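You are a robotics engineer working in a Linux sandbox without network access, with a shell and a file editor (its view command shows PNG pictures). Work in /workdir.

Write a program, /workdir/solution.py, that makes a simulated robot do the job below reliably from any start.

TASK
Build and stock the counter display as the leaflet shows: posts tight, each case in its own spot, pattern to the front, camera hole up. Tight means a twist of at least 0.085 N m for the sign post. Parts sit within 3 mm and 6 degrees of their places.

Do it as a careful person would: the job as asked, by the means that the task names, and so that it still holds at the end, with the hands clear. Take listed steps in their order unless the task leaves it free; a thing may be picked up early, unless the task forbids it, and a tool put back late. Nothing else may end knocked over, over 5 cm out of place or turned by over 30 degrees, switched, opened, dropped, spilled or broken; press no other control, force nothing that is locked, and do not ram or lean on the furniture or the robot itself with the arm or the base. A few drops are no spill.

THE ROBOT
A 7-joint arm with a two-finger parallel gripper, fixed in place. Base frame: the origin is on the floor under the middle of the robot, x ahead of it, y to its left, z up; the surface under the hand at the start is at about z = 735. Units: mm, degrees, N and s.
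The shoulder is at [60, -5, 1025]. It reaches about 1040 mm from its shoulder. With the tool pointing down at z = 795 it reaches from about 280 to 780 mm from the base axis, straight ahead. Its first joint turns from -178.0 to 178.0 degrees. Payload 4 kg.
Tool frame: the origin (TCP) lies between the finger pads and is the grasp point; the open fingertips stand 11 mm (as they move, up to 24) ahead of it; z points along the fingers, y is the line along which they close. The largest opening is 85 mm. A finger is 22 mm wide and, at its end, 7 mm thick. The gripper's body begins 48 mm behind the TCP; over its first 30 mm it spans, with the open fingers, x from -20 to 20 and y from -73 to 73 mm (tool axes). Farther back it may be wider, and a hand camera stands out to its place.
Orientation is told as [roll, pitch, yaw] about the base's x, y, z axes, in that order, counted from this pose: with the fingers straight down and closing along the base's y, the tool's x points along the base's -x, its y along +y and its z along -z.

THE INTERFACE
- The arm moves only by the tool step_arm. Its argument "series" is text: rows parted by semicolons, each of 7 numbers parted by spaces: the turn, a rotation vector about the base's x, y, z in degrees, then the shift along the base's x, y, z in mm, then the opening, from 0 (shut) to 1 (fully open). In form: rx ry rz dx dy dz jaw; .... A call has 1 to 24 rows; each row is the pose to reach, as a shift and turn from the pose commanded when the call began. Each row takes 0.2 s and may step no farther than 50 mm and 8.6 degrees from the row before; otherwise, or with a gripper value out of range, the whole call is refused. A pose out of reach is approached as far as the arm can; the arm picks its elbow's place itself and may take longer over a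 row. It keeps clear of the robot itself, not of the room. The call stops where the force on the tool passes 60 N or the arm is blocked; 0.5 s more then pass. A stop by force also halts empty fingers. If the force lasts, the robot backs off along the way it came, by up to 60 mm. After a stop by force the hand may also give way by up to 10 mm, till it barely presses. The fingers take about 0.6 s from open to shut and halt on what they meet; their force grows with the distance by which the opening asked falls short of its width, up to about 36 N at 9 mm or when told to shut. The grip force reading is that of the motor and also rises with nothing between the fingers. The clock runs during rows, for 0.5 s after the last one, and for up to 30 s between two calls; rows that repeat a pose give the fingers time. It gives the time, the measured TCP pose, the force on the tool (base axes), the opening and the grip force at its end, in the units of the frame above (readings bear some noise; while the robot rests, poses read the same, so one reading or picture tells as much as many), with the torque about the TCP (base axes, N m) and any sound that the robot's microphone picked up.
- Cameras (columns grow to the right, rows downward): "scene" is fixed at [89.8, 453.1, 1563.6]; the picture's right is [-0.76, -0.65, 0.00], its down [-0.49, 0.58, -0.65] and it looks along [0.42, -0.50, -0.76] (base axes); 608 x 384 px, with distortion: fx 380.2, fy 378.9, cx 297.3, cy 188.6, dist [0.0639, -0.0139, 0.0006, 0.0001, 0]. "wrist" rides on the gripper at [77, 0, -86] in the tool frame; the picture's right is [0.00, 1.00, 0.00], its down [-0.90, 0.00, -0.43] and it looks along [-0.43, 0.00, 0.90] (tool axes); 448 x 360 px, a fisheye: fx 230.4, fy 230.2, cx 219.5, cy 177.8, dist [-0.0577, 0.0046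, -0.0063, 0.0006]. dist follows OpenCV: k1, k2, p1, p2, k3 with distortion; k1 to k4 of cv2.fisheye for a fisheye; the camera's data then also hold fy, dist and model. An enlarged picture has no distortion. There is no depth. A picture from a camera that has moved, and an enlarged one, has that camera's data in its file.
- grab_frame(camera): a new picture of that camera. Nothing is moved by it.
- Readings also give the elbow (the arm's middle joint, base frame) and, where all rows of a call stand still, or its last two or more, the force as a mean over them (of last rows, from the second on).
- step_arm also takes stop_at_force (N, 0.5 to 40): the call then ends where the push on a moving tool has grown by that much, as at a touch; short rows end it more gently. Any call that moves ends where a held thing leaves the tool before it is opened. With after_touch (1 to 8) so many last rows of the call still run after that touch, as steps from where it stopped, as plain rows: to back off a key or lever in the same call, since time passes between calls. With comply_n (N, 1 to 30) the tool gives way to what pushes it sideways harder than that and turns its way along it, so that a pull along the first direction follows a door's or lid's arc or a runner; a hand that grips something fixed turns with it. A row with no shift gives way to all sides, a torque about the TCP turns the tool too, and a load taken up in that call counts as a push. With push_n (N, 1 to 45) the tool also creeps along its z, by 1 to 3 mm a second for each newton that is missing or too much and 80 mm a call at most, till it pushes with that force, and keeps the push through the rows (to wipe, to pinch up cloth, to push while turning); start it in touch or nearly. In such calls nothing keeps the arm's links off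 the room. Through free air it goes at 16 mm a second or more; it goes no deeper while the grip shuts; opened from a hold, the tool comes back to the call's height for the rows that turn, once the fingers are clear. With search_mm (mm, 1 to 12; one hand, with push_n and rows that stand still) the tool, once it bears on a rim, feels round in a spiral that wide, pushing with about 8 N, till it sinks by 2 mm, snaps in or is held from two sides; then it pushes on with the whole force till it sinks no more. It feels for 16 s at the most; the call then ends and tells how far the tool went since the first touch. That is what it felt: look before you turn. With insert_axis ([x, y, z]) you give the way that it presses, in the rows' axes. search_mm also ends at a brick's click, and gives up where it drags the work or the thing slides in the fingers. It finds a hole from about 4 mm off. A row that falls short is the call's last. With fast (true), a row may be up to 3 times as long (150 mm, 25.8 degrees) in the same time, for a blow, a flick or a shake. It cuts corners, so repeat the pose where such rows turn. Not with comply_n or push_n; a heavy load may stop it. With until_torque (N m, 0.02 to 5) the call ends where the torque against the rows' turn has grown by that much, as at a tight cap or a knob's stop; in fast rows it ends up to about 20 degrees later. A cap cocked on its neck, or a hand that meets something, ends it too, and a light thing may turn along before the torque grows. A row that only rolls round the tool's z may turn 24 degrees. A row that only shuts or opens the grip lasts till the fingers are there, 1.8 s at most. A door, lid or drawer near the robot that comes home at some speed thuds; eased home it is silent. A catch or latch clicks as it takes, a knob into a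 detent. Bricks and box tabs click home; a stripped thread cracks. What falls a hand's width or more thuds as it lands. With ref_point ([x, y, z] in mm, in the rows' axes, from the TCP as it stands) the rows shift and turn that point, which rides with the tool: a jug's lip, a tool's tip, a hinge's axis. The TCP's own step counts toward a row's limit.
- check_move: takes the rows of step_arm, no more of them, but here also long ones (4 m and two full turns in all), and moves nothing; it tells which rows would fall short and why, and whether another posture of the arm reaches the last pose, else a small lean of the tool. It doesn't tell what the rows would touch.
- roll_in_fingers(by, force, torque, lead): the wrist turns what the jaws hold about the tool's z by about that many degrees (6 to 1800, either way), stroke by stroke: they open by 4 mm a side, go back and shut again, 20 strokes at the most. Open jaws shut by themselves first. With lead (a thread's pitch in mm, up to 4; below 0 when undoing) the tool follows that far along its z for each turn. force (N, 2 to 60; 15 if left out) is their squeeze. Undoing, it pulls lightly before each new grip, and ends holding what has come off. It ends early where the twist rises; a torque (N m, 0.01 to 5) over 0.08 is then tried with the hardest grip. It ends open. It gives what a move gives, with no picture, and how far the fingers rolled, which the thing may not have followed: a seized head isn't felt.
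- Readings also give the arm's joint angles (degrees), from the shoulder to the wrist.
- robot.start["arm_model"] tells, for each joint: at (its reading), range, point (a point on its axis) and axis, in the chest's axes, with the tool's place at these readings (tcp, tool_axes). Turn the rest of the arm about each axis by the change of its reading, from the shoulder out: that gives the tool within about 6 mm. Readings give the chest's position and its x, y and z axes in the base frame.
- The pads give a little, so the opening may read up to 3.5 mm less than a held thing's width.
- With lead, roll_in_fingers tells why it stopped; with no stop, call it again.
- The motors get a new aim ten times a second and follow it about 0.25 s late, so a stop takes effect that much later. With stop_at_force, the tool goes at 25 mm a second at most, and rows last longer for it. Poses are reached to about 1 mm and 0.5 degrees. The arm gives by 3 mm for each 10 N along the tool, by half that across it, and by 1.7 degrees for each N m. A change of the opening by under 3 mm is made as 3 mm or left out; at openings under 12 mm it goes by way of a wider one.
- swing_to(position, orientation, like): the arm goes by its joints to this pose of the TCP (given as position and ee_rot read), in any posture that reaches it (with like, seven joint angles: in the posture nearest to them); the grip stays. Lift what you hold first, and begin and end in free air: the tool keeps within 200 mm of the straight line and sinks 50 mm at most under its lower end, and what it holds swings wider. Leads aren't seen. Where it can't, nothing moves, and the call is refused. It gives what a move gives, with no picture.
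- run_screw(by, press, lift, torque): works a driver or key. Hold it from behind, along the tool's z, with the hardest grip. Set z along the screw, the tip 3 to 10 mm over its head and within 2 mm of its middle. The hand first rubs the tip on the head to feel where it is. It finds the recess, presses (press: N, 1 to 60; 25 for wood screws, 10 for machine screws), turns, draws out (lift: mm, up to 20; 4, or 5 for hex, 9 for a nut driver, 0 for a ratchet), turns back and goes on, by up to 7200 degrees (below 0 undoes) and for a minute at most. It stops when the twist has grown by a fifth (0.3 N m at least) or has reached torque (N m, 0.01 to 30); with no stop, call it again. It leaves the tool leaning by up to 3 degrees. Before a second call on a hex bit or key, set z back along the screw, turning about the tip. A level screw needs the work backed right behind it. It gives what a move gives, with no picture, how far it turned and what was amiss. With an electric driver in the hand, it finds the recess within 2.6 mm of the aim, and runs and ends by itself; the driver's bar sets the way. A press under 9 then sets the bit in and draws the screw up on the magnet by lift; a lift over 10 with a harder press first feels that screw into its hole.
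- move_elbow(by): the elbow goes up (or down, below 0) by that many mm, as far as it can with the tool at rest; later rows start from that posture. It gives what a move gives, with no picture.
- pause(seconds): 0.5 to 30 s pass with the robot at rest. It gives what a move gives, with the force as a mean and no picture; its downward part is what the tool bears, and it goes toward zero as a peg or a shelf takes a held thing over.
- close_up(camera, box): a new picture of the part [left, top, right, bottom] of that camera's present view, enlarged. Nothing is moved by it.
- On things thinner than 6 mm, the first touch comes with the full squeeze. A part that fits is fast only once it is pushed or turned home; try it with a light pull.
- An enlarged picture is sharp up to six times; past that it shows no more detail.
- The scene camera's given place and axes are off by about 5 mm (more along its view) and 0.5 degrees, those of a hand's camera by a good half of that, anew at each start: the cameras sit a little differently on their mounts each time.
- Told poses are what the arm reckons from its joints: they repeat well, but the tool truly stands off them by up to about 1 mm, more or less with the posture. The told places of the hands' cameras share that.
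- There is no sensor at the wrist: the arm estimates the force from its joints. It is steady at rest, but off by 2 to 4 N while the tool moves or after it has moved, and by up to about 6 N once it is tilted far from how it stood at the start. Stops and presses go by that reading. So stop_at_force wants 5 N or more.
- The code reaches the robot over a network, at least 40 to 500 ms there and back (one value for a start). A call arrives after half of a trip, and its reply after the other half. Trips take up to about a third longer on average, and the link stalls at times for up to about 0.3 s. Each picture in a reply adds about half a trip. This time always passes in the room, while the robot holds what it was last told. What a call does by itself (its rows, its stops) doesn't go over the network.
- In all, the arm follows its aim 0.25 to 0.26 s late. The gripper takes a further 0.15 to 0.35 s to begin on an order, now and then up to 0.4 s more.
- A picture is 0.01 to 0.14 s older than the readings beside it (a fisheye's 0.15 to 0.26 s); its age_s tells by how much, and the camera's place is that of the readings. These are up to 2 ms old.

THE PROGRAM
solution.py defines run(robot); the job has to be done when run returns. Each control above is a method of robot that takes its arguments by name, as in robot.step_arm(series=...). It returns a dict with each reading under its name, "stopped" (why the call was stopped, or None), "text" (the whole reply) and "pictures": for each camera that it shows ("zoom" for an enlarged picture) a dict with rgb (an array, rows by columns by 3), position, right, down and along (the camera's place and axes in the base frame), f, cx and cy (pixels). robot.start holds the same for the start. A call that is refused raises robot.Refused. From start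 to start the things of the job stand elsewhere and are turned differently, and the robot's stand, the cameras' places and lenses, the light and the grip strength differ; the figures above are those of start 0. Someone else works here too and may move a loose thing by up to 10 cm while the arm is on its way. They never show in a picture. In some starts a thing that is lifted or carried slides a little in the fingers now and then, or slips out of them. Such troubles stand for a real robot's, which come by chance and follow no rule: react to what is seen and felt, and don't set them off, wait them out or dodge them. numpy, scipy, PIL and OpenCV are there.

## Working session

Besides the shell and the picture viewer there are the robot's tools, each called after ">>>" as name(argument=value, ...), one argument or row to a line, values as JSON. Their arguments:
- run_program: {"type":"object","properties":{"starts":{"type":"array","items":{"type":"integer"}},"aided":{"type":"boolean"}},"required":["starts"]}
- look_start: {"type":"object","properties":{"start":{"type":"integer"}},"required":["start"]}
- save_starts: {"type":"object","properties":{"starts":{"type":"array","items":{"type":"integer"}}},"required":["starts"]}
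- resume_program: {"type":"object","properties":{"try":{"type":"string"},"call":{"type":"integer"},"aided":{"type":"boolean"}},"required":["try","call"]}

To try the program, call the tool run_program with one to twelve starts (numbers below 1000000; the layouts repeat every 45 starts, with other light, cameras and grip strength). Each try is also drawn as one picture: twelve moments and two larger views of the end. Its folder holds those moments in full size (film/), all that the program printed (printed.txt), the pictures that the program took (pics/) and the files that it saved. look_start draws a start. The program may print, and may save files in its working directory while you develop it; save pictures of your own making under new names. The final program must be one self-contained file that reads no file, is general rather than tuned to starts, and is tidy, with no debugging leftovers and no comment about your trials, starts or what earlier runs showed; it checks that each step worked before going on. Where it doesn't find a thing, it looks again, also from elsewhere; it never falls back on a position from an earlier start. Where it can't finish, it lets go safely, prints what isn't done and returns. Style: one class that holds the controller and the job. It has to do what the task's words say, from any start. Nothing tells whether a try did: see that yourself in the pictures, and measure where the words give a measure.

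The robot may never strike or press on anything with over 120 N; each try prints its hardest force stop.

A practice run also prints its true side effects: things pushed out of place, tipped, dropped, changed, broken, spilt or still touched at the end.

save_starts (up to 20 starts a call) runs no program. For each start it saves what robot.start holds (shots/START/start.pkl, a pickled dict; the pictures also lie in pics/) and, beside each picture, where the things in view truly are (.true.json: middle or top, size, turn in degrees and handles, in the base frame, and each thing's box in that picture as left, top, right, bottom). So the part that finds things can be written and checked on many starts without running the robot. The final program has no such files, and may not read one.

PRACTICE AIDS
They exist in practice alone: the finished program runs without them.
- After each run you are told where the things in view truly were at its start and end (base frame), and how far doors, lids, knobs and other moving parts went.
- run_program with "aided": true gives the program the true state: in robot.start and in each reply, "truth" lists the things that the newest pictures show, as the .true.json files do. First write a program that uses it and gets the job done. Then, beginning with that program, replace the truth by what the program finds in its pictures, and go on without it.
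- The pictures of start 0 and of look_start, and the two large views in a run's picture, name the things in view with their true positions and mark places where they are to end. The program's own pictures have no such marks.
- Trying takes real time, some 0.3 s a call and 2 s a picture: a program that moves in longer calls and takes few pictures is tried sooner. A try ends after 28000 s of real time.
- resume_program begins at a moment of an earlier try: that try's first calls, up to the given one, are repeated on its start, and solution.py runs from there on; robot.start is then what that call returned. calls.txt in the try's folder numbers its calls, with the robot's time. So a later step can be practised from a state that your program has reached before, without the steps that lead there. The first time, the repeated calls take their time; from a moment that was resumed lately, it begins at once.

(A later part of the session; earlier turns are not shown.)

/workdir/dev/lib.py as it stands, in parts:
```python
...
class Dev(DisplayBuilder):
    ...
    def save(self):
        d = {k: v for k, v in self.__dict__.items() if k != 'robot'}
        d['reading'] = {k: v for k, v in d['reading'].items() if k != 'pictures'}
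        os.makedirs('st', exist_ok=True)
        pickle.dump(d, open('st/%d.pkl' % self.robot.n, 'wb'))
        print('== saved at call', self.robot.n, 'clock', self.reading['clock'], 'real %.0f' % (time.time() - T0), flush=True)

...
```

```bash
cd /workdir/dev/src; cat f_1find.py
```

```text
    # ------------------------------------------------------------ finding things

    @staticmethod
    def new_part(kind, colour, place, carrier=None):
        return SimpleNamespace(kind=kind, colour=colour, shape=SHAPES[kind], pose=place, carrier=carrier,
                               share=0.0, lost=False, parked=0)

    def new_stand(self, kind, place, contents):
        """The tray or the rack, and after it the parts that stand in it."""
        stand = self.new_part(kind, 'wood', place)
        return [stand] + [self.new_part(name, colour, place @ spot_, stand) for name, colour, spot_ in contents]

    def lay_level(self, stand):
        """Lays the tray, the rack or the plinth flat on the mat."""
        height = self.deck + (self.plinth.shape.corners - stand.shape.corners)[0, 2]
        self.shift(stand, levelled(stand.pose, height) @ inv(stand.pose))

    def forget(self, part):
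        self.parts = [other for other in self.parts if other is not part]

    def loose(self, kind):
        """The parts of a kind that stand upright by themselves."""
        return [part for part in self.parts if part.kind == kind and part.carrier is None and part.pose[2, 2] > 0.995
                and part is not self.held and not part.lost]

    def surest(self, view, options, spread=(3, 3, 3, 0.7, 0.7, 2.5)):
        """Of several guesses, each a list of parts, the one that fits the view best, moved to fit."""
        for members in options:
            change, share = self.fit([view], members, spread)
            for part in members:
                part.pose, part.share = change @ part.pose, share
        best = max(options, key=lambda members: members[0].share, default=None)
        return best if best and best[0].share >= SURE_FIT else None

    def find_plinth(self, view, middle, reach):
        guesses = spot(view, SHAPES['plinth'].face, 'wood', self.deck, middle, reach, 3)
        best = self.surest(view, [[self.new_part('plinth', 'wood', guess @ pose(turn=turn * UP))]
                                  for guess in guesses for turn in (0, 180)])
        return best and best[0]

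    def find_tray(self, view, middle, reach):
        guesses = spot(view, SHAPES['tray'].face, 'wood', self.deck - 2, middle, reach, 2)
        best = self.surest(view, [self.new_stand('tray', guess @ pose(turn=turn * UP), TRAY)
                                  for guess in guesses if norm((guess - self.plinth.pose)[:2, 3]) > 170
                                  for turn in (0, 90, 180, 270)])
        if best:
            self.tray = best[0]
            self.parts += best
            self.lay_level(self.tray)
            leaflet_stand = box((-170, 0, 0), (230, 40, 305))[None]
            self.keep_out += list(moved(self.tray.pose @ pose((0, 150, -22), (-25, 0, 0)), leaflet_stand))

    def find_rack(self, view, middle, reach):
        """Finds the rack by one of its cases, trying that case in each slot."""
        for colour in ('teal', 'green', 'blue', 'yellow', 'orange'):
            for guess in spot(view, SHAPES['case'].face, colour, MAT + 6, middle, reach, 1):
                if guess[:3, 1] @ self.plinth.pose[:3, 1] < 0:
                    guess = guess @ pose(turn=180 * UP)
                options = [self.new_stand('rack', guess @ pose((0, 5 - y, 15)), RACK) for y in RACK_ROWS]
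                self.surest(view, options, (5, 5, 3, 0.4, 0.4, 2.5))
                for members in sorted(options, key=lambda members: -members[0].share):
                    if members[0].share >= SURE_FIT and self.name_cases(view, members[1:]):
                        self.rack = members[0]
                        self.parts += members
                        return self.lay_level(self.rack)

    @staticmethod
    def name_cases(view, cases):
        """Names the cases by the colours of their tops. Tells whether each colour was there."""
        top = np.array(list(product(np.linspace(-30, 30, 13), (-3, 0, 3), [148])))
        colours = sample(view.image, np.array([project(view, apply(case.pose, top)) for case in cases]))
        votes = np.array([tinted(colours, name).mean(1) for name in CASE_COLOURS])
        names, columns = linear_sum_assignment(-votes)
        for name, column in zip(CASE_COLOURS, columns):
            cases[column].colour = name
        return votes[names, columns].min() > 0.3

    @staticmethod
    def settle(part):
        """Stands a loose part level on the mat or the bench, if it is nearly so. A lying post gets its x up."""
        if part.kind == 'post' and abs(part.pose[2, 2]) < 0.9:
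            part.pose = part.pose @ pose(turn=np.degrees(np.arctan2(part.pose[2, 1], part.pose[2, 0])) * UP)
        height = part.pose[2, 3]
        level = MAT if height > (MAT + BENCH) / 2 else BENCH
        if part.kind in LOOSE and angle(part.pose[:3, 2], UP) < 1.5 and abs(height - level) < 3:
            part.pose = levelled(part.pose, np.clip(height, level - 1.8, level + 1.2), part.shape.face[2])

    def find_loose(self, view, middle, reach, kinds=LOOSE):
        """Follows the loose parts round a place, forgets those that are gone and takes note of new ones."""
        for kind in kinds:
            for part in self.loose(kind):
                if norm(part.pose[:2, 3] - middle[:2]) < reach:
                    shown = len(self.outline(view, [part], np.eye(4))[0])
                    if shown > 60 and not self.measure(part, [view], SPREADS[kind], least=SURE_FIT):
                        self.forget(part)
                    self.settle(part)
        for kind in kinds:
            colour, count = LOOSE[kind]
            missing = count - sum(part.kind == kind for part in self.parts)
            guesses = spot(view, SHAPES[kind].face, colour, MAT, middle, reach, count + 3) if missing > 0 else []
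            fresh = [[self.new_part(kind, colour, guess)] for guess in guesses]
            self.surest(view, fresh, SPREADS[kind] + np.array((1, 1, 0, 0, 0, 1)))
            for part, in sorted(fresh, key=lambda members: -members[0].share):
                free = clearance(part.pose[None], part.shape.boxes, self.obstacles(self.held)[1:])[0] > -4
                if part.share >= SURE_FIT and free and missing > 0:
                    self.settle(part)
                    self.parts.append(part)
                    missing -= 1

    def calibrate(self):
        """Finds how the camera truly sits on the hand, from views of the plinth all round."""
        self.parts, sights = [self.plinth], []
        self.travel(pose((self.plinth.pose - self.tool)[:3, 3] * (1, 1, 0)) @ self.tool)
        for height, roll, lean in ((270, 0, 0), (180, -95, 0), (180, 95, 0), (230, 0, 24), (230, 0, -20)):
            bearing = self.bearing(self.plinth.pose[:3, 3])
            tool = tool_pose((*(self.plinth.pose[:3, 3] + height * UP), *pose(turn=bearing * UP)[:2, 0] * lean,
                              bearing + 180 + roll))
            self.travel(tool)
            view = self.close_view(apply(self.plinth.pose, self.plinth.shape.corners))
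            change, share = self.fit([view], [self.plinth], (5, 5, 5, 1.5, 1.5, 1.5))
            if share < SURE_FIT:
                return False
            points = self.outline(view, [self.plinth], change)[0][::6]
            sights.append((view, apply(inv(change @ self.plinth.pose), points), project(view, points)))

        def misses(x):
            for view, _, _ in sights:
                view.camera = view.told @ pose(x[:3], x[3:6])
            place = self.plinth.pose @ pose(x[6:9], x[9:])
            return np.concatenate([(project(view, apply(place, points)) - pixels).ravel()
                                   for view, points, pixels in sights] + [x / (5, 5, 5, .5, .5, .5, 9, 9, 9, 2, 2, 2)])

        best = least_squares(misses, np.zeros(12))
        self.mount_error = pose(best.x[:3], best.x[3:6])
        place = self.plinth.pose @ pose(best.x[6:9], best.x[9:])
        self.deck = place[2, 3]
        self.plinth.pose = levelled(place, self.deck)
        return np.sqrt(np.mean(best.fun ** 2)) < 1.0

    def start_up(self):
        """Finds the plinth, looking round the bench if need be, and calibrates the camera on it."""
        self.raise_elbow(anyway=True)
        for bearing in (15, 50, -20, 85, -55, 15):
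            place = apply(pose(self.shoulder, bearing * UP), (420, 0, SURVEY_LEVEL + 20 - self.shoulder[2]))
            with suppress(RuntimeError):
                self.rise_to(SURVEY_LEVEL)
                self.travel(tool_pose((*place, 0, 0, bearing + 180)))
                self.cast *= colour_cast(self.wide_view().image)
                self.plinth = self.find_plinth(self.wide_view(), place, 450)
                if self.plinth and self.calibrate():
                    for slot in (step.on[0] for step in self.steps if step.kind == 'card'):
                        slot.part = self.new_part('slot', None, self.plinth.pose @ slot.seat, self.plinth)
                        self.parts.append(slot.part)
                    return
        raise RuntimeError('the plinth was not found')

    def find_again(self, stand):
        """Looks from well above for the plinth, the tray or the rack, which someone may have moved."""
        used = []
        for _ in range(3):
            used.append(self.vantage(stand.pose[:3, 3], 420, used, SURVEY_LEVEL - 30, stand))
            self.travel(used[-1])
            view, known = self.wide_view(), stand.pose
            for reaches in ([3], [20, 6, 3], [60, 20, 6, 3]):
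                for reach in reaches:
                    change, share = self.fit([view], self.family(stand), (reach, reach, 0.1, 0.01, 0.01, reach / 5))
                    self.shift(stand, change)
                if share >= GOOD_FIT and self.measure(stand, [view], STAND_SPREAD, least=FAIR_FIT):
                    return
                self.shift(stand, known @ inv(stand.pose))
        raise RuntimeError(f'the {stand.kind} was not found')

    def homes(self, part):
        """The places for a kind of part in the tray or the rack, each with its stand."""
        return [(stand.pose @ place, stand) for stand, contents in ((self.tray, TRAY), (self.rack, RACK))
                for kind, _, place in contents if kind == part.kind and stand is not None]

    def fallen_poses(self, part, views, middle, reach):
        """Guesses at a lost part: where it was, in a seat or a slot, or lying any way up on the mat or a stand."""
        guesses = [part.pose] + [self.plinth.pose @ step.seat for step in self.steps if step.kind == part.kind]
        guesses += [place for place, _ in self.homes(part)]
        for top, view, (level, tilt) in product(AXES, views, ((MAT, 0), (self.deck, 0), (self.deck + 18, 11))):
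            rest = resting(part.shape, top)
            face = apply(rest, part.shape.corners).max(0)
            if part.kind == 'post':
                face, rest = (SHOULDER / 2, 7, 6 if top[0] == 1 else STEADY), pose((SHOULDER / 2, 0, 6), (0, -90, 0))
            for guess in spot(view, face, part.colour, level, middle, reach, 4) if face[2] < STEADY else ():
                guesses += [guess @ pose(turn=turn * UP) @ pose(turn=(0, tilt, 0)) @ rest for turn in (0, 180)]
        centre = part.shape.corners.mean(0)
        known = [apply(other.pose, centre) for other in self.parts if other.kind == part.kind and other is not part]
        return [guess for guess in guesses if norm((apply(guess, centre) - middle)[:2]) < reach + 60
                and all(norm((apply(guess, centre) - place)[:2]) > 12 for place in known)]

    def find_lost(self, part):
        """Looks for a lost part from two sides, first round where it was and then patch by patch."""
        last = np.r_[apply(part.pose, part.shape.corners.mean(0))[:2], self.deck]
        size = norm(np.ptp(part.shape.corners, axis=0))
        level, used = self.deck + 40 + min(size, 260), []
        looks = [(last, 240 + size / 2), (last, 440)] + [(patch, 420) for patch in apply(self.plinth.pose, PATCHES)]
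        for middle, distance in looks:
            views = []
            for _ in range(2):
                with suppress(RuntimeError):
                    used.append(self.vantage(middle, distance, used[-3:], level, part))
                    self.travel(used[-1])
                    views.append(self.close_view(middle + ring(0.55 * distance, 0), 0))
            found = self.refit(part, views, self.fallen_poses(part, views, middle, distance / 2), FALLEN_ROUNDS)
            if found and (part.kind != 'post' or part.pose[2, 2] > 0.9 or self.find_ends(part)):
                part.carrier, part.lost, part.parked = None, False, 0
                for place, stand in self.homes(part):
                    if norm(apply(part.pose - place, part.shape.corners), axis=1).max() < 9:
                        part.pose, part.carrier = place, stand
                return self.settle(part)
        raise RuntimeError('the part was not found')

    def find_ends(self, post):
        """Measures a lying post by close-ups of its ends, as its bright sides tell little. Tells if it is there."""
        used, views = [], []
        for _ in range(2):
            used.append(self.vantage(apply(post.pose, SHOULDER / 2 * UP), 240, used, subject=post))
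            self.travel(used[-1])
            views += [self.close_view(apply(post.pose, ring(35, end))) for end in (10, SHOULDER + 10)]
        guesses = end_for_end(post.shape, [post.pose @ pose(along * UP) for along in both_ways(14, 28)])
        return self.refit(post, views, guesses, FALLEN_ROUNDS[1:])

    def refit(self, part, views, guesses, rounds):
        """Gives a part the pose that explains the most edges, if that fits well. Long parts seldom turn over."""
        size, middle = np.ptp(part.shape.corners, axis=0), pose(part.shape.corners.mean(0))
        spread = np.r_[np.maximum((size + size.max()) / 45, 4),
                       np.minimum(900 / np.hypot(np.roll(size, 1), np.roll(size, 2)), 12)]
        obstacles, known, results = self.obstacles(part, self.held)[1:], part.pose, []
        has_front = len(HANDLING[part.kind].turns) == 1
        deepest = 4 if part.kind in (*LOOSE, 'post') else 19
        for scale, by_chance, kept in rounds:
            results = []
            for part.pose in guesses:
                change, share = self.fit(views, [part], scale * spread, about=part.pose @ middle)
                place = change @ part.pose
                sunk = clearance(place[None], part.shape.boxes, obstacles)[0] < -deepest
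                share -= 0.5 * (sunk or apply(place, part.shape.edges[:, 0])[:, 2].min() < BENCH - 4)
                length = sum(self.outline(view, [part], change)[2].sum() for view in views)
                likely = 1 + size.max() / 3000 * place[2, 2] + 0.1 * place[:3, 0] @ known[:3, 0] * has_front
                results.append(((share - by_chance) * length * likely, share, place))
            results = sorted(results, key=lambda result: -result[0])[:kept]
            guesses = end_for_end(part.shape, [place for _, _, place in results])
        found = bool(results) and results[0][1] >= FAIR_FIT
        part.pose = results[0][2] if found else known
        return found

    def complete(self):
        counts = [sum(part.kind == kind for part in self.parts) >= count for kind, (_, count) in LOOSE.items()]
        return all(counts) and self.tray is not None and self.rack is not None

    def survey(self, enough):
        """Looks over the bench, patch by patch and then from other sides, until enough is known."""
        used = {}
        for patch in PATCHES * 3:
            if enough():
                return True
            middle = apply(self.plinth.pose, patch)
            with suppress(RuntimeError):
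                tool = self.vantage(middle, 400, used.setdefault(patch, []), SURVEY_LEVEL - 30)
                used[patch].append(tool)
                if self.tray is None:
                    self.rise_to(SURVEY_LEVEL - 10)
                self.travel(tool)
                if self.tray is None or self.rack is None:
                    view = self.wide_view()
                    if self.tray is None:
                        self.find_tray(view, middle, 260)
                    if self.rack is None:
                        self.find_rack(view, middle, 260)
                self.find_loose(self.close_view(middle + ring(200, 0), 0), middle, 220)
        return enough()
```

```bash
cd /workdir/dev/src; cat f_2plan.py; sed -n 1,200p f_3act.py
```

```text
    # ------------------------------------------------------------ choosing grips

    def seat(self, step):
        """Where a step's part belongs, following the play of the parts that carry it."""
        seat = self.plinth.pose @ step.seat
        if not step.on:
            return seat
        ends = np.outer(SIDES, (SHAPES[step.kind].face[0], 0, 0))
        carriers = step.on[0], step.on[-1]
        ends = np.array([apply(inv(seat) @ on.part.pose @ inv(on.seat) @ step.seat, end)
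                         for on, end in zip(carriers, ends)])
        return seat @ pose(ends.mean(0) * (1, 1, 0), np.degrees((ends[1] - ends[0])[1] / norm(ends[1] - ends[0])) * UP)

    def difficulty(self, tools, width, *but):
        """The cost of working at each tool pose and of rising from it: near things and near the arm's limits."""
        tools = np.concatenate([raised(tools, by) for by in (0, 14, 32, 48)])
        obstacles = self.obstacles(*but, pins=True)[1:]
        gaps = clearance(tools, hand_boxes(width + LET_GO), obstacles, 12.0).reshape(4, -1).min(0)
        strain = self.posture(tools)[1].reshape(4, -1)[:3].max(0)
        beyond = (strain > 1) | (angle(tools[:len(gaps), :3, 2], -UP) > 57)
        return 0.25 * (12 - gaps) ** 2 + 60 * np.maximum(1 - gaps, 0) + 20 * strain ** 2 + 500 * beyond

    def best_placing(self, step, part, hold, width):
        """The cost of the best way to set a part down, and the part's poses in the seat as it enters and ends."""
        rule = HANDLING[step.kind]
        turn, cant, short = np.array(list(product(rule.turns, rule.cants, rule.shorts))).T
        tipped = pose(turn=np.outer(cant, unit(np.cross(hold[:3, 1], UP))))
        lift = short + width / 2 * np.abs(np.sin(np.radians(cant))) + rule.rise * np.abs(cant)
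        aside = tipped[:, :3, 2] * (1, 1, 0) * (rule.entry - lift[:, None]) / 2
        round_ = pose(turn=np.outer(turn, UP))
        corner = pose((np.sign(hold[0, 3]) * (part.shape.face[0] - CORNER), 0, CORNER))
        tipped = tipped @ corner @ pose(turn=(0, np.sign(hold[0, 3]) * rule.dip, 0)) @ inv(corner)
        enter = round_ @ pose((0, rule.bias, rule.entry)) @ tipped
        end = round_ @ pose(np.outer(lift, UP) - aside) @ tipped
        tools = self.seat(step) @ end @ hold
        costs = self.difficulty(tools, width, part) + 0.8 * np.abs(cant) + 0.6 * short
        if step.kind == 'post':
            costs += 0.1 * np.abs(self.posture(tools)[0][:, 6] - 40)
        best = costs.argmin()
        return costs[best], SimpleNamespace(enter=enter[best], end=end[best], round=round_[best])

    def best_parking(self, part, top, hold, width):
        """The cost of the best way to lay a part aside with one of its axes up, and the tool pose for it.

        A post is laid along the plinth, where the hand has room to lean either way.
        """
        spots = product(*PARKING, [MAT - self.deck]) if part.kind != 'post' else [(0, 0, 0)]
        spots = np.array([(*spot_, yaw) for spot_ in spots for yaw in range(0, 360, 30 if spot_[2] else 180)])
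        places = self.plinth.pose @ pose(spots[:, :3], spots[:, 3:] * UP) @ resting(part.shape, top)
        costs = self.difficulty(places @ hold, width, part) + 1e3 * (lowest(places @ hold, hand_boxes(width)) < MAT)
        gaps = clearance(raised(places, 25 * (part.kind == 'post')), part.shape.boxes, self.obstacles(part)[1:])
        costs += 10 * (25 - gaps)
        costs += 0.05 * norm((places - self.plinth.pose)[:, :2, 3], axis=1)
        next_grips = []
        for axis, turn in product(next_tops(part.shape, top), (0, 180)):
            across, ahead = np.cross(top, axis), -unit(top + axis)
            again = pose(part.shape.corners.mean(0) + top * (abs(top) @ part.shape.corners[-1]) - 10 * ahead)
            again[:3, :3] = np.c_[np.cross(across, ahead), across, ahead]
            next_grips.append(self.difficulty(places @ again @ pose(turn=turn * UP), 30, part))
        costs += np.min(next_grips, 0) / 2 if next_grips else 0
        return costs.min(), places[costs.argmin()] @ hold

    def reaching(self, part, holds, width):
        """The tool poses for some holds, raised to clear what the part lies on, and their costs."""
        tools, hand = part.pose @ holds, np.concatenate([hand_boxes(width), hand_boxes(width + 13)])
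        lifts = np.maximum(lowest(part.pose, part.shape.boxes) + 1.7 - lowest(tools, hand), 0)
        tools = pose(np.outer(lifts, UP)) @ tools
        tips = (tools @ pose(fingertip(width) * UP))[:, :3, 3]
        lever = norm((tips - apply(part.pose, part.shape.corners.mean(0)))[:, :2], axis=1)
        palm_gaps = clearance(tools, hand_boxes(width)[12:], moved(part.pose, part.shape.boxes))
        costs = self.difficulty(tools, width + 4, part) + lifts + 0.08 * lever + (lever / 20) ** 2
        costs += 1e3 * ((lifts > 9) | (palm_gaps < 2))
        for miss in self.misses:
            costs += 40 * (norm((tools - miss)[:, :3] * (30, 30, 30, 1), axis=(1, 2)) < 10)
        return tools, costs + 0.004 * np.abs(self.posture(tools)[0][:, 6] - self.reading['joint angles'][6])

    def direct_grips(self, step, part):
        """Ways to take a part straight to its seat, each with a function that tells the cost of the rest."""
        rule, face = HANDLING[part.kind], part.shape.face
        cants = np.array(rule.pick_cants, float)
        for yaw, offset, lean, less in product(rule.yaws, rule.offsets, rule.leans, rule.shallower):
            length, width = 2 * np.array(face[:2] if yaw % 180 == 0 else face[1::-1])
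            height = face[2] - rule.depth + less + 11 * abs(np.sin(np.radians(lean)))
            grasp = pose(height * UP, yaw * UP) @ DOWN @ pose((offset, 0, 0))
            wrist = pose(turn=(0, lean, 0)) @ pose(-fingertip(width) * UP)
            tools, costs = self.reaching(part, grasp @ pose(turn=np.outer(cants, AXES[0])) @ wrist, width)
            costs += 2.5 * np.abs(cants) - 0.04 * offset + 0.2 * abs(lean) + max(2 * less, -0.05 * less)
            costs += 2 * max(offset - length / 2, 0)
            hold = inv(part.pose) @ tools[0]
            yield SimpleNamespace(cost=costs.min(), tool=tools[costs.argmin()], hold=hold, width=width, slack=3.0,
                                  rest=partial(self.best_placing, step, part, hold, width), parks=False)

    def parking_grips(self, part):
        """Ways to move a part to a free spot, as much nearer to upright as one grip allows."""
        points, up = part.shape.edges[:, 0], part.pose[2, :3]
        middle, size = (points.min(0) + points.max(0)) / 2, np.ptp(points, axis=0)
        for across in (axis for axis in AXES if abs(axis) @ size < WIDEST and abs(axis @ up) < 0.7):
            width, down = abs(across) @ size, -unit(up - across * (across @ up))
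            grasp = pose(middle)
            grasp[:3, :3] = np.c_[np.cross(across, down), across, down]
            length, _, height = size @ np.abs(grasp[:3, :3]) / 2
            offset, depth, lean, cant = np.array(list(product(
                both_ways(0.35 * length, 0.7 * length), (min(2 * height - 8, 26), min(height, 13)),
                both_ways(15, 30, 45), both_ways(10, 20, 30)))).T
            holds = grasp @ pose(np.c_[offset, 0 * offset, depth - height], np.outer(lean, AXES[1]))
            wrist = pose(-fingertip(width) * UP)
            tools, costs = self.reaching(part, holds @ pose(turn=np.outer(cant, AXES[0])) @ wrist, width)
            costs += HARD + 0.1 * np.abs(lean) + 1.5 * np.abs(cant) + (26 - depth)
            costs += 1e3 * (width * np.abs(np.sin(np.radians(cant))) > height + 0.1)
            best_cants = costs.reshape(-1, 7).argmin(1) + np.arange(0, len(costs), 7)
            for k, top in product(best_cants, AXES):
                hold = inv(part.pose) @ tools[k] @ inv(wrist) @ pose(turn=(-cant[k], 0, 0)) @ wrist
                hold = pose(across * (across @ (middle - hold[:3, 3]))) @ hold
                if hold[:3, 2] @ top < -0.55 and across @ top == 0 and abs(top) @ size < STEADY and costs[k] < 3 * HARD:
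                    cost = costs[k] + (60 + 40 * part.parked) * turns_left(part.shape, top)
                    yield SimpleNamespace(cost=cost, tool=tools[k], hold=hold, width=width, slack=3 + abs(cant[k]) / 3,
                                          rest=partial(self.best_parking, part, top, hold, width), parks=True)

    def best_grip(self, step, part):
        """The cheapest way to take a part: its cost, the tool pose, the hold and the width between the pads."""
        best = SimpleNamespace(cost=np.inf)
        upright = part.pose[2, 2] > 0.9
        may_park = (part.kind in LOOSE or part.kind == 'post' and not upright) and part.parked < (1 if upright else 4)
        for plans in (self.direct_grips(step, part), self.parking_grips(part) if may_park else ()):
            for plan in sorted(plans, key=lambda plan: plan.cost) if best.cost > HARD else ():
                if plan.cost < best.cost:
                    cost, plan.end = plan.rest()
                    plan.cost += cost
                    best = plan if plan.cost < best.cost else best
        return best

    def drag_ways(self, part, top):
        """The free ways by which a part can slide, forward and square to the plinth and then sideways. Best first."""
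        obstacles, lifted = self.obstacles(part, pins=True)[1:], raised(part.pose, 4)
        overlap = min(clearance(lifted[None], part.shape.boxes, obstacles)[0], 0)
        on_deck = lowest(part.pose, part.shape.boxes) > self.deck - 6
        askew = (turn_of(inv(self.plinth.pose) @ top)[2] + 45) % 90 - 45
        ways = []
        for turn, sideways, forward in product((0, -askew), SIDES, SIDES):
            shifts = np.array(list(product(forward * np.arange(0, 80, 3), sideways * np.arange(0, 300, 7.5))))
            shifts = pose(shifts @ self.plinth.pose[:3, 1::-1].T) @ top @ pose(turn=turn * UP) @ inv(top)
            gaps = clearance(shifts @ lifted, part.shape.boxes, obstacles, 3.0).reshape(-1, 40)
            gaps[:, 0] = np.minimum.accumulate(gaps[:, 0] - overlap)
            gaps = np.minimum.accumulate(gaps, 1).ravel()
            places = (inv(self.plinth.pose) @ shifts @ top)[:, :2, 3]
            stays = (np.abs(places) < np.subtract(self.plinth.shape.face[:2], 8)).all(1) | (not on_deck)
            lengths = norm((shifts @ top - top)[:, :3, 3], axis=1)
            ways += [(lengths[k] - 10 * gaps[k], np.array([np.eye(4), shifts[k - k % 40], shifts[k]]))
                     for k in np.flatnonzero((gaps > -1.5) & stays & (lengths > 8))]
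        return [way for _, way in sorted(ways, key=lambda way: way[0])]

    def best_drag(self, part):
        """The tool poses that drag a part, by two fingertips on its top, to where it can be gripped."""
        size, corners = np.ptp(part.shape.corners, axis=0), apply(part.pose, part.shape.corners)
        across, along = sorted(np.argsort(np.abs(part.pose[2, :3]))[:2], key=lambda axis: size[axis])
        top = pose((*corners.mean(0)[:2], corners[:, 2].max()), np.degrees(np.arctan2(*part.pose[1::-1, along])) * UP)
        width, ends, leans = size[across], both_ways(0.35 * size[along]), both_ways(10, 20, 30, 40, 50)
        grips = np.array([top @ pose((end, 0, -13), (0, lean, 0)) @ pose(fingertip(width) * UP, yaw * UP) @ DOWN
                          for end, lean, yaw in product(ends, both_ways(15, 30), (0, 180))])
        touches = np.array([top @ pose((0, -edge * np.sign(lean), 0), (lean, 0, 0))
                            @ pose((0, 11 * np.sign(lean), fingertip(DRAG_OPENING)), yaw * UP) @ DOWN
                            for lean, edge, yaw in product(leans, (0, width / 2 - 5), (90, 270))])
        hand, obstacles = hand_boxes(DRAG_OPENING), self.obstacles(part, pins=True)

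        def tolls(tools):
            tools = np.concatenate([raised(tools, 5) @ pose(-back * UP) for back in (0, 20, 40)])
            gaps, strain = clearance(tools, hand, obstacles, 10.0), self.posture(tools)[1]
            return np.where((gaps > 2) & (strain < 1), 10 - gaps + 5 * strain, np.inf).reshape(3, -1).max(0)

        def has_room(shift):
            return self.difficulty(shift @ grips, width + 4, part).min() < 25

        touches = touches[np.isfinite(tolls(touches))]
        for way in self.drag_ways(part, top) if len(touches) and not has_room(np.eye(4)) else ():
            if has_room(way[-1]):
                shifts = np.concatenate([np.linspace(a, b, 8) for a, b in zip(way, way[1:])])
                costs = np.max([tolls(shift @ touches) for shift in shifts], 0) + 0.05 * angle(touches[:, :3, 2], -UP)
                if np.isfinite(costs.min()):
                    return way @ touches[costs.argmin()]
        raise RuntimeError('the part cannot be gripped where it lies')
    # ------------------------------------------------------------ taking and setting down

    def candidates(self, step):
        """The known parts that would do for a step."""
        taken = [other.part for other in self.steps if other is not step]
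        return [part for part in self.parts if part.kind == step.kind and part.colour == step.colour
                and not any(part is other for other in taken)]

    def choose(self, step):
        """The part that a step has begun with, or else the easiest to take. It is searched for if none is known."""
        if not self.survey(lambda: bool(self.candidates(step))):
            step.part = self.new_part(step.kind, step.colour, self.seat(step))
            step.part.lost = True
            self.parts.append(step.part)
            raise RuntimeError('the part was not found')
        parts = [part for part in self.candidates(step) if part is step.part] or self.candidates(step)
        return min(parts, key=lambda part: self.best_grip(step, part).cost
                   + 0.01 * norm((part.pose - self.seat(step))[:2, 3]))

    def close_up_of(self, part):
        return self.close_view(apply(part.pose, part.shape.corners), 16)

    def look_round(self, part):
        """Brings a part's stand and the loose parts near it up to date. Tells whether the part is still known."""
        view = self.wide_view()
        if part.carrier is not None:
            self.look_at_stand(part.carrier, [view])
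        self.find_loose(view, part.pose[:3, 3], 160)
        return any(part is other for other in self.parts)

    def clear_above(self, tool, least=0.0):
        """The pose raised by at least so much, and farther if the wide open hand needs it."""
        tools = pose(np.outer(np.arange(least, 330, 10), UP)) @ tool
        return tools[np.argmax(clearance(tools, hand_boxes(FULL_OPENING), self.obstacles()) > 8)]

    def perch(self, tool):
        """The nearest pose that leaves the open hand clear and is well within the arm's reach."""
        tools = np.array([self.clear_above(other) for other in self.outward(tool, both_ways(15, 30, 45, 60))])
        return tools[np.argmin(np.maximum(self.posture(tools)[1], 0.8))]

    def fetch(self, step):
        """Takes the part for a step and lifts it clear. A loose part is measured from two sides first."""
        replanned = False
        for _ in range(8):
            part = self.choose(step)
            plan, views = self.best_grip(step, part), []
            if plan.cost > 3 * HARD:
                step.part, part.lost = part, True
                self.drag(part)
                continue
            above = self.perch(plan.tool @ pose(-(HANDLING[part.kind].depth + 55) * UP))
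            if part.carrier is None:
                sides = np.array([self.perch(pose(above[:3, 1] * 60 * side) @ above) for side in SIDES])
                self.travel(sides[np.argmin(sides[:, 2, 3] + 100 * self.posture(sides)[1])])
                views.append(self.close_up_of(part))
            self.travel(above)
            count = len(self.parts)
            if not self.look_round(part):
                if part is step.part and len(self.parts) < count:
                    self.parts.append(part)
                    part.lost = True
                    raise RuntimeError('the part is not where it was left')
                continue
            step.part = part
            views.insert(0, self.close_up_of(part))
            if part.pose[2, 2] < 0.9 and part.kind != 'post' and not replanned:
                self.refit(part, views, end_for_end(part.shape, [part.pose]), FALLEN_ROUNDS[1:])
            least = FAIR_FIT - 0.03 * (TRIES - step.tries) if part.carrier is None else GOOD_FIT
            if not self.measure(part, views, SPREADS[part.kind], least=least):
                part.lost = True
                raise RuntimeError('the part was not seen from close by')
            self.settle(part)
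            expected, plan = plan.tool, self.best_grip(step, part)
            replanned = norm((expected - plan.tool)[:3, 3]) > 30 or norm(turn_of(plan.tool @ inv(expected))) > 20
            if not replanned and plan.cost < 3 * HARD:
                self.take(part, plan)
                if not plan.parks:
                    return
                self.park()
        raise RuntimeError('the part could not be taken')

    def drag(self, part):
        """Drags a part out of a tight place, and finds it again."""
        way = self.best_drag(part)
        self.set_jaws(DRAG_OPENING)
        self.travel(raised(way[0], 5) @ pose(-40 * UP))
        self.move(raised(way[0], 5), 5.0)
        self.sink(raised(way[0], -6), 1.0, 5)
        pressed = self.tool @ inv(way[0])
        for corner in way[1:]:
            if self.slide(raised(corner, pressed[2, 3] - 2.5), 4.0, stop_at_force=14):
                break
        part.pose, part.lost = pose((self.tool - way[0])[:3, 3] * (1, 1, 0)) @ part.pose, True
        self.move(raised(self.tool, 7), 3.0)
        self.move(self.tool @ pose(-40 * UP), 5.0)
        self.find_lost(part)

    def take(self, part, plan):
        rule = HANDLING[part.kind]
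        self.misses.append(plan.tool)
        self.set_jaws(plan.width + 13)
        side = max(AXES @ part.pose[:3, :3].T, key=lambda normal: normal @ plan.tool[:3, 1])
        above = pose(unit(UP - side * side[2]) * (rule.depth + 6)) @ plan.tool
        self.move(raised(above, max(8.0, (self.tool - above)[2, 3] - 30)))
        self.trim(above)
        if self.sink(plan.tool, 3.0, 8) > 1.5:
            raise RuntimeError('the fingers met something')
        self.set_jaws(plan.width - rule.squeeze)
        if not plan.width - 4.5 < self.reading['grip_width'] < plan.width + plan.slack:
            raise RuntimeError('the fingers did not close on the part')
        self.held, self.width, part.carrier = part, max(plan.width, self.reading['grip_width']), None
        self.spare_place = plan.end @ inv(plan.hold) if plan.parks else part.pose
        self.parking, self.misses = plan.parks, []
        miss = inv(self.tool) @ part.pose @ plan.hold
        self.grip = pose(miss[:3, 3] * (1, 0, 1), turn_of(miss) * (0, 1, 0)) @ inv(plan.hold)
        self.move(raised(self.tool, 26 + rule.sag), 3.0)

    def park(self):
        """Sets the held part down away from its seat, by touch."""
        part, place = self.held, self.spare_place
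        waiting = raised(place, 26 + HANDLING[part.kind].sag)
        for nudge in NUDGES:
            self.travel(waiting @ inv(self.grip))
            part.pose = self.tool @ self.grip
            with suppress(RuntimeError):
                self.find_grip([self.close_up_of(part)])
            if self.astray(waiting) > 12:
                continue
            tool = pose((*nudge, 0)) @ place @ inv(self.grip)
            self.trim(raised(tool, 22))
            if self.sink(raised(tool, -14), 1.5, 6) < (20 if part.kind in ('case', 'card', 'sign') else 28):
                self.let_go()
                part.pose, part.parked = place, part.parked + 1
                return self.withdraw()
        raise RuntimeError('the part could not be set down')

    def find_grip(self, views):
        """Finds how the part sits in the fingers. The farther it seems to have slid, the better it has to fit."""
        part, rule = self.held, HANDLING[self.held.kind]
        known, pads = part.pose, self.tool @ pose((fingertip(self.width) - rule.depth / 2) * UP)
        tries = [(0, 0, (1, 0.3, 3, rule.wobble, 0.1, rule.wobble))]
        lever, down = apply(inv(pads) @ known, part.shape.corners.mean(0)), -pads[2, :3]
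        hanging = np.degrees(np.arctan2(down[0], down[2]) - np.arctan2(lever[0], lever[2]))
        tries += [(drop, swing, (rule.sway, 0.3, 3.5, max(rule.wobble, 1), 1.7, rule.wobble)) for drop, swing in SLIDES
                  if drop < rule.depth and min(hanging, -7) - 4 < swing < max(hanging, 7) + 4]
        best, best_share, bar = known, 0.0, 0.0
        for number, (drop, swing, spread) in enumerate(tries):
            part.pose = raised(pads @ pose(turn=(0, swing, 0)) @ inv(pads) @ known, -drop)
            change, share = self.fit(views, [part], spread, pads)
            slid = inv(pads) @ change @ part.pose @ inv(known) @ pads
            merit = share - 0.06 * (number > 0) - 0.005 * (norm(slid[:3, 3]) + norm(turn_of(slid)))
            if merit > bar:
                best, best_share, bar = change @ part.pose, share, merit
            if bar > 0.72:
                break
        if best_share < 0.5:
            raise RuntimeError('the part was not seen in the hand')
        part.pose, self.grip = best, inv(self.tool) @ best

    def look_at_hand(self, step, earlier=()):
        """Measures how the part sits in the fingers and, in the same pictures, the display. Gives the close-ups.

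        Earlier close-ups have the part in the same place before another background, and so tell the two apart.
        """
        part, rule = self.held, HANDLING[self.held.kind]
        part.pose = self.tool @ self.grip
        corners = apply(part.pose, part.shape.corners)
        views = [self.close_view(np.vstack([corners, apply(self.seat(step), ring(35, 0))]))]
        if rule.aside:
            feet = corners[part.shape.corners[:, 2] < 1]
            views.append(self.close_view(feet[np.argsort(apply(inv(self.tool), feet)[:, 0])[-2:]]))
        for view in earlier:
            carried = self.tool @ inv(view.tool)
            view.tool, view.camera, view.hand = self.tool, carried @ view.camera, moved(carried, view.hand)
        self.find_grip([*views, *earlier])
        self.look_at_stand(self.plinth, [self.wide_view(), views[0]])
        for on in step.on:
            seen = on.kind == 'post' or self.measure(on.part, views, (0.5, 0.5, 0.01, 0.01, 0.01, 0.5), search=False)
            if on.kind == 'holder' and not seen and not self.measure(on.part, views, SEATED):
                on.part.lost = True
                raise RuntimeError('the holder was not seen')
        return views

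    def look_at_stand(self, stand, views):
        self.lay_level(stand)
        if not self.measure(stand, views, STAND_SPREAD):
            raise RuntimeError(f'the {stand.kind} was not seen')

    def look_at_posts(self, posts):
        """Measures the tip of the post under the camera, which is far nearer to the hand than the plinth is."""
        tips = [apply(post.pose, ring(8, SHOULDER + 10)) for post in posts]
        view = self.close_view(max(tips, key=lambda tip: apply(inv(self.tool), tip)[0, 0]))
        change, share = self.fit([view], posts, (1.5, 1.5, 0.3, 0.01, 0.01, 0.01))
        for post in posts if share >= GOOD_FIT else ():
            self.shift(post, change)

    def astray(self, place):
        """How far any corner of the held part is from where it would be at a place."""
        return np.abs(apply(self.held.pose - place, self.held.shape.corners)).max()
```

```bash
cd /workdir; sed -n 1,60p dev/src/harness.py; cat dev/src/main_res.py dev/src/main_drop.py; awk '{print}' runs/056_start111/calls.txt | sed -n 290,470p | awk '{printf "%s:%s:%s  ", $1,$2,substr($4,1,5)} END{print ""}'
```

```text
# ================================================================ development harness
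import os, pickle, time, json, traceback
np.set_printoptions(precision=2, suppress=True, linewidth=200)


class Counted:
    def __init__(self, robot, n=0):
        self._r, self.n, self.start, self.Refused = robot, n, robot.start, robot.Refused
        self.truth = robot.start.get('truth')

    def __getattr__(self, name):
        def call(**k):
            self.n += 1
            try: r = getattr(self._r, name)(**k)
            except self.Refused as e:
                self.n -= 1; print('   refused', name, e, {a: b for a, b in k.items() if a != 'series'}); raise
            with open('moves.txt', 'a') as f: say(self.n, name, r.get('clock'), r.get('position'), r.get('ee_rot'), r.get('contact_force'), r.get('grip_width'), r.get('joint angles'), (k.get('series') or '').split(';')[-1], len((k.get('series') or '').split(';')), file=f)
            if name == 'roll_in_fingers': print('   [%d] rolled' % self.n, r.get('fingers rolled'), r.get('grip_force'))
            if r.get('truth'): self.truth = r['truth']
            if r.get('stopped'): print('   [%d] %s stopped: %s' % (self.n, name, r['stopped']), r.get('position'), r.get('contact_force'))
            if 'left the' in (r.get('stopped') or ''): NOTES.append('[%d] LEFT' % self.n)
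            if 'sound' in r.get('text', ''): print('   [%d]' % self.n, [l for l in r['text'].split('\n') if 'sound' in l])
            return r
        return call


def six(T):
    return np.r_[T[:3, 3], turn_of(T)]


def overlay(self, view, members, change, name):
    im = cv2.resize(np.clip(view.image, 0, 255).astype(np.uint8)[:, :, ::-1], None, fx=2, fy=2, interpolation=cv2.INTER_CUBIC)
    P, T, _, _ = self.outline(view, members, change)
    if len(P) > 3:
        off, _, trust, gates = nearest_edges(view, P, T, 0.5, None)
        for u, ok in zip(project(view, P), (trust > 0) & (np.abs(off) < 0.8 * gates)):
            cv2.circle(im, tuple(int(round(((a + .5) * 2 - .5) * 16)) for a in u), 14, (0, 255, 0) if ok else (0, 0, 255), -1, cv2.LINE_AA, 4)
    os.makedirs('ov', exist_ok=True)
    cv2.imwrite('ov/' + name + '.jpg', im)


class Dev(DisplayBuilder):
    draw = True
    nfit = 0

    def fit(self, views, members, spread, about=None, search=True):
        f = members[0].pose if about is None else about
        change, share = super().fit(views, members, spread, about, search)
        if about is not None and spread[0] > 1 and (members[0] is self.held or spread[0] > 1.5): return change, share
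        self.nfit += 1
        n = getattr(self.robot, 'n', 0)
        print('   [%d] fit#%d %s%s %.2f d=%s -> %s' % (n, self.nfit, members[0].kind, '+' * (len(members) > 1), share, six(inv(f) @ change @ f), six(change @ members[0].pose)))
        if self.draw:
            os.makedirs('fits', exist_ok=True)
            index = lambda q: next((i for i, p in enumerate(self.parts) if p is q), None)
            strip = lambda p: dict(kind=p.kind, colour=p.colour, pose=p.pose.copy())
            pickle.dump(dict(parts=[strip(p) for p in self.parts if not any(p is m for m in members)], members=[strip(m) for m in members], keep_out=self.keep_out, cast=self.cast, spread=spread, frame=f, search=search, change=change, share=share, held=members[0] is self.held,
                             views=[{a: b for a, b in v.__dict__.items() if a not in ('image', 'maps')} for v in views]), open('fits/%03d_%d_%s.pkl' % (n, self.nfit, members[0].kind), 'wb'))


def run(robot):
    b = Dev.restore(Counted(robot, AT), '/workdir/runs/%s/st/%d.pkl' % (RUN, AT))
    b.reading = robot.start
    b.steps = b.steps[:UPTO]
    try: DisplayBuilder.work(b)
    except Exception as e:
        say('crashed at call', b.robot.n, repr(e)); print(traceback.format_exc())
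    b.save()
    say('not done:', [k for k, s in enumerate(b.steps) if not s.done or s.part.lost], 'calls', b.robot.n)


RUN, AT, UPTO = '049_start60', 1033, 20


def run(robot):
    b = Dev(Counted(robot)); b.draw = False
    b.steps = b.steps[:LAST]
    try: b.build()
    except Exception as e:
        say('crashed at call', b.robot.n, repr(e)); print(traceback.format_exc())
    b.save()
    say('not done:', [k for k, s in enumerate(b.steps) if not s.done or s.part.lost], 'calls', b.robot.n)


LAST = 11
GROUPS = [(2, 3), (5, 6), (7,), (8,), (9,), (10,)]
SENDS = (1, 6)
290:886.8:close  291:891.7:step_  292:893.3:step_  293:893.7:close  294:898.5:step_  295:900.0:step_  296:900.4:close  297:905.3:step_  298:906.9:step_  299:907.3:close  300:912.3:step_  301:913.8:step_  302:914.1:close  303:919.1:step_  304:920.6:step_  305:920.9:close  306:925.9:step_  307:928.4:step_  308:933.4:step_  309:938.5:step_  310:942.7:move_  311:943.1:close  312:947.1:step_  313:947.4:close  314:951.4:step_  315:951.7:close  316:955.5:step_  317:955.8:close  318:959.8:step_  319:960.1:close  320:964.0:step_  321:964.3:close  322:968.2:step_  323:968.5:close  324:972.6:step_  325:973.0:close  326:976.9:step_  327:977.2:close  328:981.2:step_  329:981.6:close  330:986.6:step_  331:988.2:step_  332:991.1:step_  333:993.1:step_  334:995.2:step_  335:1005.7:step_  336:1010.8:step_  337:1013.4:move_  338:1013.8:close  339:1015.8:step_  340:1016.1:grab_  341:1017.5:close  342:1020.9:step_  343:1022.9:step_  344:1024.5:step_  345:1027.0:step_  346:1029.8:step_  347:1031.5:step_  348:1035.8:step_  349:1041.3:step_  350:1043.5:step_  351:1043.9:close  352:1044.5:grab_  353:1046.9:step_  354:1047.3:close  355:1048.0:grab_  356:1049.8:step_  357:1052.3:step_  358:1054.8:step_  359:1057.4:step_  360:1059.8:step_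  361:1061.2:step_  362:1064.0:step_  363:1066.7:step_  364:1068.7:step_  365:1069.0:grab_  366:1069.6:close  367:1079.8:step_  368:1083.3:step_  369:1083.6:close  370:1085.6:step_  371:1085.9:grab_  372:1086.5:close  373:1090.7:step_  374:1092.7:step_  375:1094.4:step_  376:1096.8:step_  377:1099.7:step_  378:1101.4:step_  379:1105.7:step_  380:1110.5:step_  381:1115.4:step_  382:1116.8:move_  383:1118.5:step_  384:1118.8:close  385:1119.4:grab_  386:1121.7:step_  387:1122.0:close  388:1122.7:grab_  389:1124.5:step_  390:1126.9:step_  391:1129.5:step_  392:1132.2:step_  393:1134.7:step_  394:1136.9:step_  395:1138.3:step_  396:1141.2:step_  397:1143.7:step_  398:1145.7:step_  399:1146.1:grab_  400:1146.7:close  401:1153.6:step_  402:1158.6:step_  403:1163.7:step_  404:1164.1:close  405:1166.2:step_  406:1166.7:grab_  407:1167.3:close  408:1170.9:step_  409:1173.0:step_  410:1174.6:step_  411:1177.1:step_  412:1179.8:step_  413:1182.4:step_  414:1185.2:step_  415:1186.8:step_  416:1191.1:step_  417:1193.1:step_  418:1195.4:step_  419:1199.0:step_  420:1200.9:step_  421:1201.3:close  422:1201.9:grab_  423:1204.1:step_  424:1204.4:close  425:1205.3:grab_  426:1207.0:step_  427:1209.4:step_  428:1212.0:step_  429:1214.6:step_  430:1217.2:step_  431:1219.8:step_  432:1222.3:step_  433:1224.9:step_  434:1227.2:step_  435:1228.6:step_  436:1231.5:step_  437:1233.5:step_  438:1235.6:step_  439:1236.0:grab_  440:1236.7:close  441:1242.8:step_  442:1245.8:step_  443:1247.3:step_  444:1247.6:close  445:1249.6:step_  446:1249.9:grab_  447:1250.6:close  448:1254.2:step_  449:1256.3:step_  450:1257.9:step_  451:1260.3:step_  452:1263.2:step_  453:1264.9:step_  454:1269.3:step_  455:1271.0:step_  456:1276.1:step_  457:1281.1:step_  458:1283.7:step_  459:1284.0:close  460:1284.7:grab_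  461:1287.1:step_  462:1287.4:close  463:1288.0:grab_  464:1289.8:step_  465:1292.2:step_  466:1294.5:step_  467:1296.1:step_  468:1298.9:step_  469:1301.4:step_  470:1303.4:step_  
```

```bash
cd /workdir; sed -n 60,191p dev/src/harness.py; cat dev/sub.py; ls runs/056_start111/pics/*.png | sed 's/.*\///' | tr '\n' ' ' | cut -c1-200
```

```text
                             views=[{a: b for a, b in v.__dict__.items() if a not in ('image', 'maps')} for v in views]), open('fits/%03d_%d_%s.pkl' % (n, self.nfit, members[0].kind), 'wb'))
            for k, v in enumerate(views): overlay(self, v, members, change, '%03d_%d_%s%d' % (n, self.nfit, members[0].kind, k))
        return change, share

    def as_view(self, picture):
        v = super().as_view(picture); v.call = getattr(self.robot, 'n', 0)
        return v

    def look_at_hand(self, step, earlier=()):
        before = self.grip
        views = super().look_at_hand(step, earlier)
        d = six(self.grip @ inv(before)); d[:3] = (inv(before) @ np.r_[0, 0, 0, 1] - inv(self.grip) @ np.r_[0, 0, 0, 1])[:3]
        if norm(d[:3]) > 3 or norm(d[3:]) > 3: note(self, 'slid %s' % d.round(1))
        return views

    def take(self, part, plan):
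        print('  take', part.kind, part.colour, 'hold', coordinates(plan.hold, 0), 'cost %.1f' % plan.cost, 'parks' * plan.parks, 'tool', coordinates(plan.tool, 0), 'j', self.posture(plan.tool))
        if plan.parks or plan.cost > 80: note(self, 'cost %d' % plan.cost + ' parks' * plan.parks)
        super().take(part, plan)
        print('  taken width', self.reading['grip_width'], 'force', self.reading['contact_force'], self.reading['joint angles'])

    def line_up(self, step):
        p, views = super().line_up(step)
        print('  lined up', step.kind, 'end', six(p.end), 'grip', coordinates(inv(self.grip), 0), self.reading['joint angles'])
        return p, views

    def inspect(self, step):
        try: super().inspect(step)
        finally: print('  inspected', step.kind, six(inv(self.seat(step)) @ step.part.pose), 'on plinth', six(inv(self.plinth.pose) @ step.part.pose))

    def sink(self, goal, pace, force):
        left = super().sink(goal, pace, force)
        if left > 3 + 5.5 * (self.held is not None and self.held.kind == 'post'): note(self, 'caught %.0f' % left)
        print('  sank, left %.1f' % left, 'F', self.reading['contact_force'])
        return left

    def insert(self, goal, depth):
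        n = self.robot.n; ok = super().insert(goal, depth)
        if self.robot.n > n + 1: note(self, 'search>%.0f' % (self.tool - goal)[2, 3] + 'ok' * bool(ok))
        return ok

    def let_go(self):
        print('  let go at', six(inv(self.plinth.pose) @ self.tool @ self.grip), 'F', self.reading['contact_force'])
        super().let_go()

    drops = {}
    sends = 0

    def send(self, shifts, turns, **options):
        self.sends = self.sends + 1 if self.held is not None else 0
        k = next((k for k, s in enumerate(self.steps) if s.part is self.held), None) if self.held is not None else None
        if k in self.drops and self.sends == self.drops[k][0]:
            cut = max(1, int(len(shifts) * self.drops.pop(k)[1]))
            wide = min(85, self.width + 14) / 85
            rows = [(*turn, *shift, self.opening / 85 if i < cut - 2 else wide) for i, (shift, turn) in enumerate(zip(shifts[:cut + 1], turns[:cut + 1]))]
            rows = rows[:16] + [(*rows[:16][-1][:6], wide)] * 7
            self.robot.step_arm(series=';'.join(' '.join(f'{v:.3f}' for v in row) for row in rows[:24]))
            note(self, 'DROP')
            return super().send(np.zeros((4, 3)), np.zeros((4, 3)))
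        return super().send(shifts, turns, **options)

    def find_lost(self, part):
        self.save()
        super().find_lost(part)
        note(self, 'found %s up %s' % ((inv(self.plinth.pose) @ part.pose)[:3, 3].round(), part.pose[2, :3].round(2)))

    def command(self, name, **arguments):
        if name == 'swing_to' and self.plinth is not None: note(self, 'swing %s' % self.reading['joint angles'][1:5])
        return super().command(name, **arguments)

    def drive(self, way):
        ok = super().drive(way)
        if not ok: note(self, 'SHORT %s' % self.reading['joint angles'])
        return ok

    def find_ends(self, post):
        self.save()
        return super().find_ends(post)

    def attempt(self, step, action, stake=1):
        k = next(k for k, s in enumerate(self.steps) if s is step)
        print('=== step', k, step.kind, step.colour, action.__name__)
        super().attempt(step, action, stake)
        if action.__name__ == 'install': self.save()
        if NOTES:
            SAID.append(1)
            if len(SAID) < 14: say(k, step.kind, *NOTES[:7])
            NOTES.clear()

    def work(self):
        self.save(); self.draw = True
        P = inv(self.plinth.pose)
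        print('mount', six(self.mount_error), 'plinth', six(self.plinth.pose))
        print(self.complete(), self.robot.n, ' '.join('%s%s(%d,%d,%d|%.2f)' % (p.kind[:3], (p.colour or ' ')[0] * (p.kind == 'case'), *(P @ p.pose)[:3, 3], p.share) for p in self.parts))
        if not self.complete(): say('survey incomplete')
        rng = np.random.default_rng(int(abs(self.plinth.pose[0, 3]) * 1000))
        self.drops = {int(rng.choice(ks)): (int(rng.integers(*SENDS)), rng.uniform(0.3, 0.9)) for ks in GROUPS}
        super().work()

    def save(self):
        d = {k: v for k, v in self.__dict__.items() if k != 'robot'}
        d['reading'] = {k: v for k, v in d['reading'].items() if k != 'pictures'}
        os.makedirs('st', exist_ok=True)
        pickle.dump(d, open('st/%d.pkl' % self.robot.n, 'wb'))
        print('== saved at call', self.robot.n, 'clock', self.reading['clock'], 'real %.0f' % (time.time() - T0), flush=True)

    @classmethod
    def restore(cls, robot, path):
        self = cls.__new__(cls)
        self.__dict__.update(pickle.load(open(path, 'rb')))
        self.robot = robot
        for p in self.parts: p.shape = SHAPES[p.kind]
        self.cast = getattr(self, 'cast', np.ones(3, np.float32))
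        for p in self.parts: p.lost = getattr(p, 'lost', False); p.parked = getattr(p, 'parked', False)
        return self


NOTES, GROUPS, SENDS, LAST, SAID = [], [], (2, 4), 99, []


def note(b, text):
    NOTES.append('[%d] %s' % (b.robot.n, text)); print('  NOTE', text)


T0 = time.time()
import builtins
say = builtins.print


def print(*a, **k):
    with open('log.txt', 'a') as f: say(*a, file=f)
    if len(a) == 1 and isinstance(a[0], str) and a[0].split(':')[0] in HANDLING: NOTES.append(a[0][:70])
def sub(p, *pairs):
    p = '/workdir/dev/src/' + p
    s=open(p).read()
    for a,b in zip(pairs[::2],pairs[1::2]):
        assert s.count(a)==1,(p,a,s.count(a))
        s=s.replace(a,b)
    open(p,'w').write(s)

def cut(p, start, end, new):
    p='/workdir/dev/src/'+p; s=open(p).read(); i=s.index(start); j=s.index(end,i) if end else len(s)
    open(p,'w').write(s[:i]+new+s[j:])
000_scene.png 000_wrist.png 004_wrist.png 005_wrist.png 009_zoom.png 013_zoom.png 018_zoom.png 021_zoom.png 023_zoom.png 029_wrist.png 030_zoom.png 033_wrist.png 034_zoom.png 038_wrist.png 039_zoom.pn
```

```bash
cd /workdir; cat > dev/mont.py <<'E'
import sys, glob
from PIL import Image, ImageDraw
def mont(run, calls, out, cols=5, size=320):
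    ims=[]
    for c in calls:
        fs=glob.glob(f'/workdir/runs/{run}/pics/{c:03d}_*.png') or glob.glob(f'/workdir/runs/{run}/pics/{c}_*.png')
        if fs: ims.append((c,Image.open(sorted(fs)[-1]).convert('RGB')))
    rows=(len(ims)+cols-1)//cols
    o=Image.new('RGB',(cols*size,rows*size))
    for i,(c,im) in enumerate(ims):
        im.thumbnail((size,size)); ImageDraw.Draw(im).text((3,3),str(c),fill=(255,0,0)); o.paste(im,((i%cols)*size,(i//cols)*size))
    o.save(out)
if __name__=='__main__':
    mont(sys.argv[1],[int(a) for a in sys.argv[2].split(',')],'/workdir/tmp/m.png',int(sys.argv[3]) if len(sys.argv)>3 else 5,int(sys.argv[4]) if len(sys.argv)>4 else 300)
E
sed -n 255,292p runs/056_start111/calls.txt | awk '{printf "%s:%s:%s  ", $1,$2,substr($4,1,5)} END{print ""}'; python dev/mont.py 056_start111 270,271,272,273,274,275,276,277,278,279,280,281,282,283,284,285,286,287,288,289,290,293,296,305,311,313,329,340 5 300
```

```text
255:806.7:step_  256:809.3:step_  257:811.9:step_  258:814.5:step_  259:816.0:step_  260:818.8:step_  261:820.9:step_  262:822.7:step_  263:823.1:grab_  264:823.7:close  265:832.6:step_  266:832.9:close  267:834.9:step_  268:835.3:grab_  269:836.0:close  270:839.4:step_  271:841.4:step_  272:843.1:step_  273:845.6:step_  274:848.1:step_  275:851.0:step_  276:852.6:step_  277:856.9:step_  278:858.6:step_  279:863.6:step_  280:868.6:step_  281:870.9:step_  282:871.2:close  283:876.3:step_  284:877.8:step_  285:878.1:close  286:881.1:grab_  287:883.4:step_  288:885.0:step_  289:886.5:move_  290:886.8:close  291:891.7:step_  292:893.3:step_  
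```

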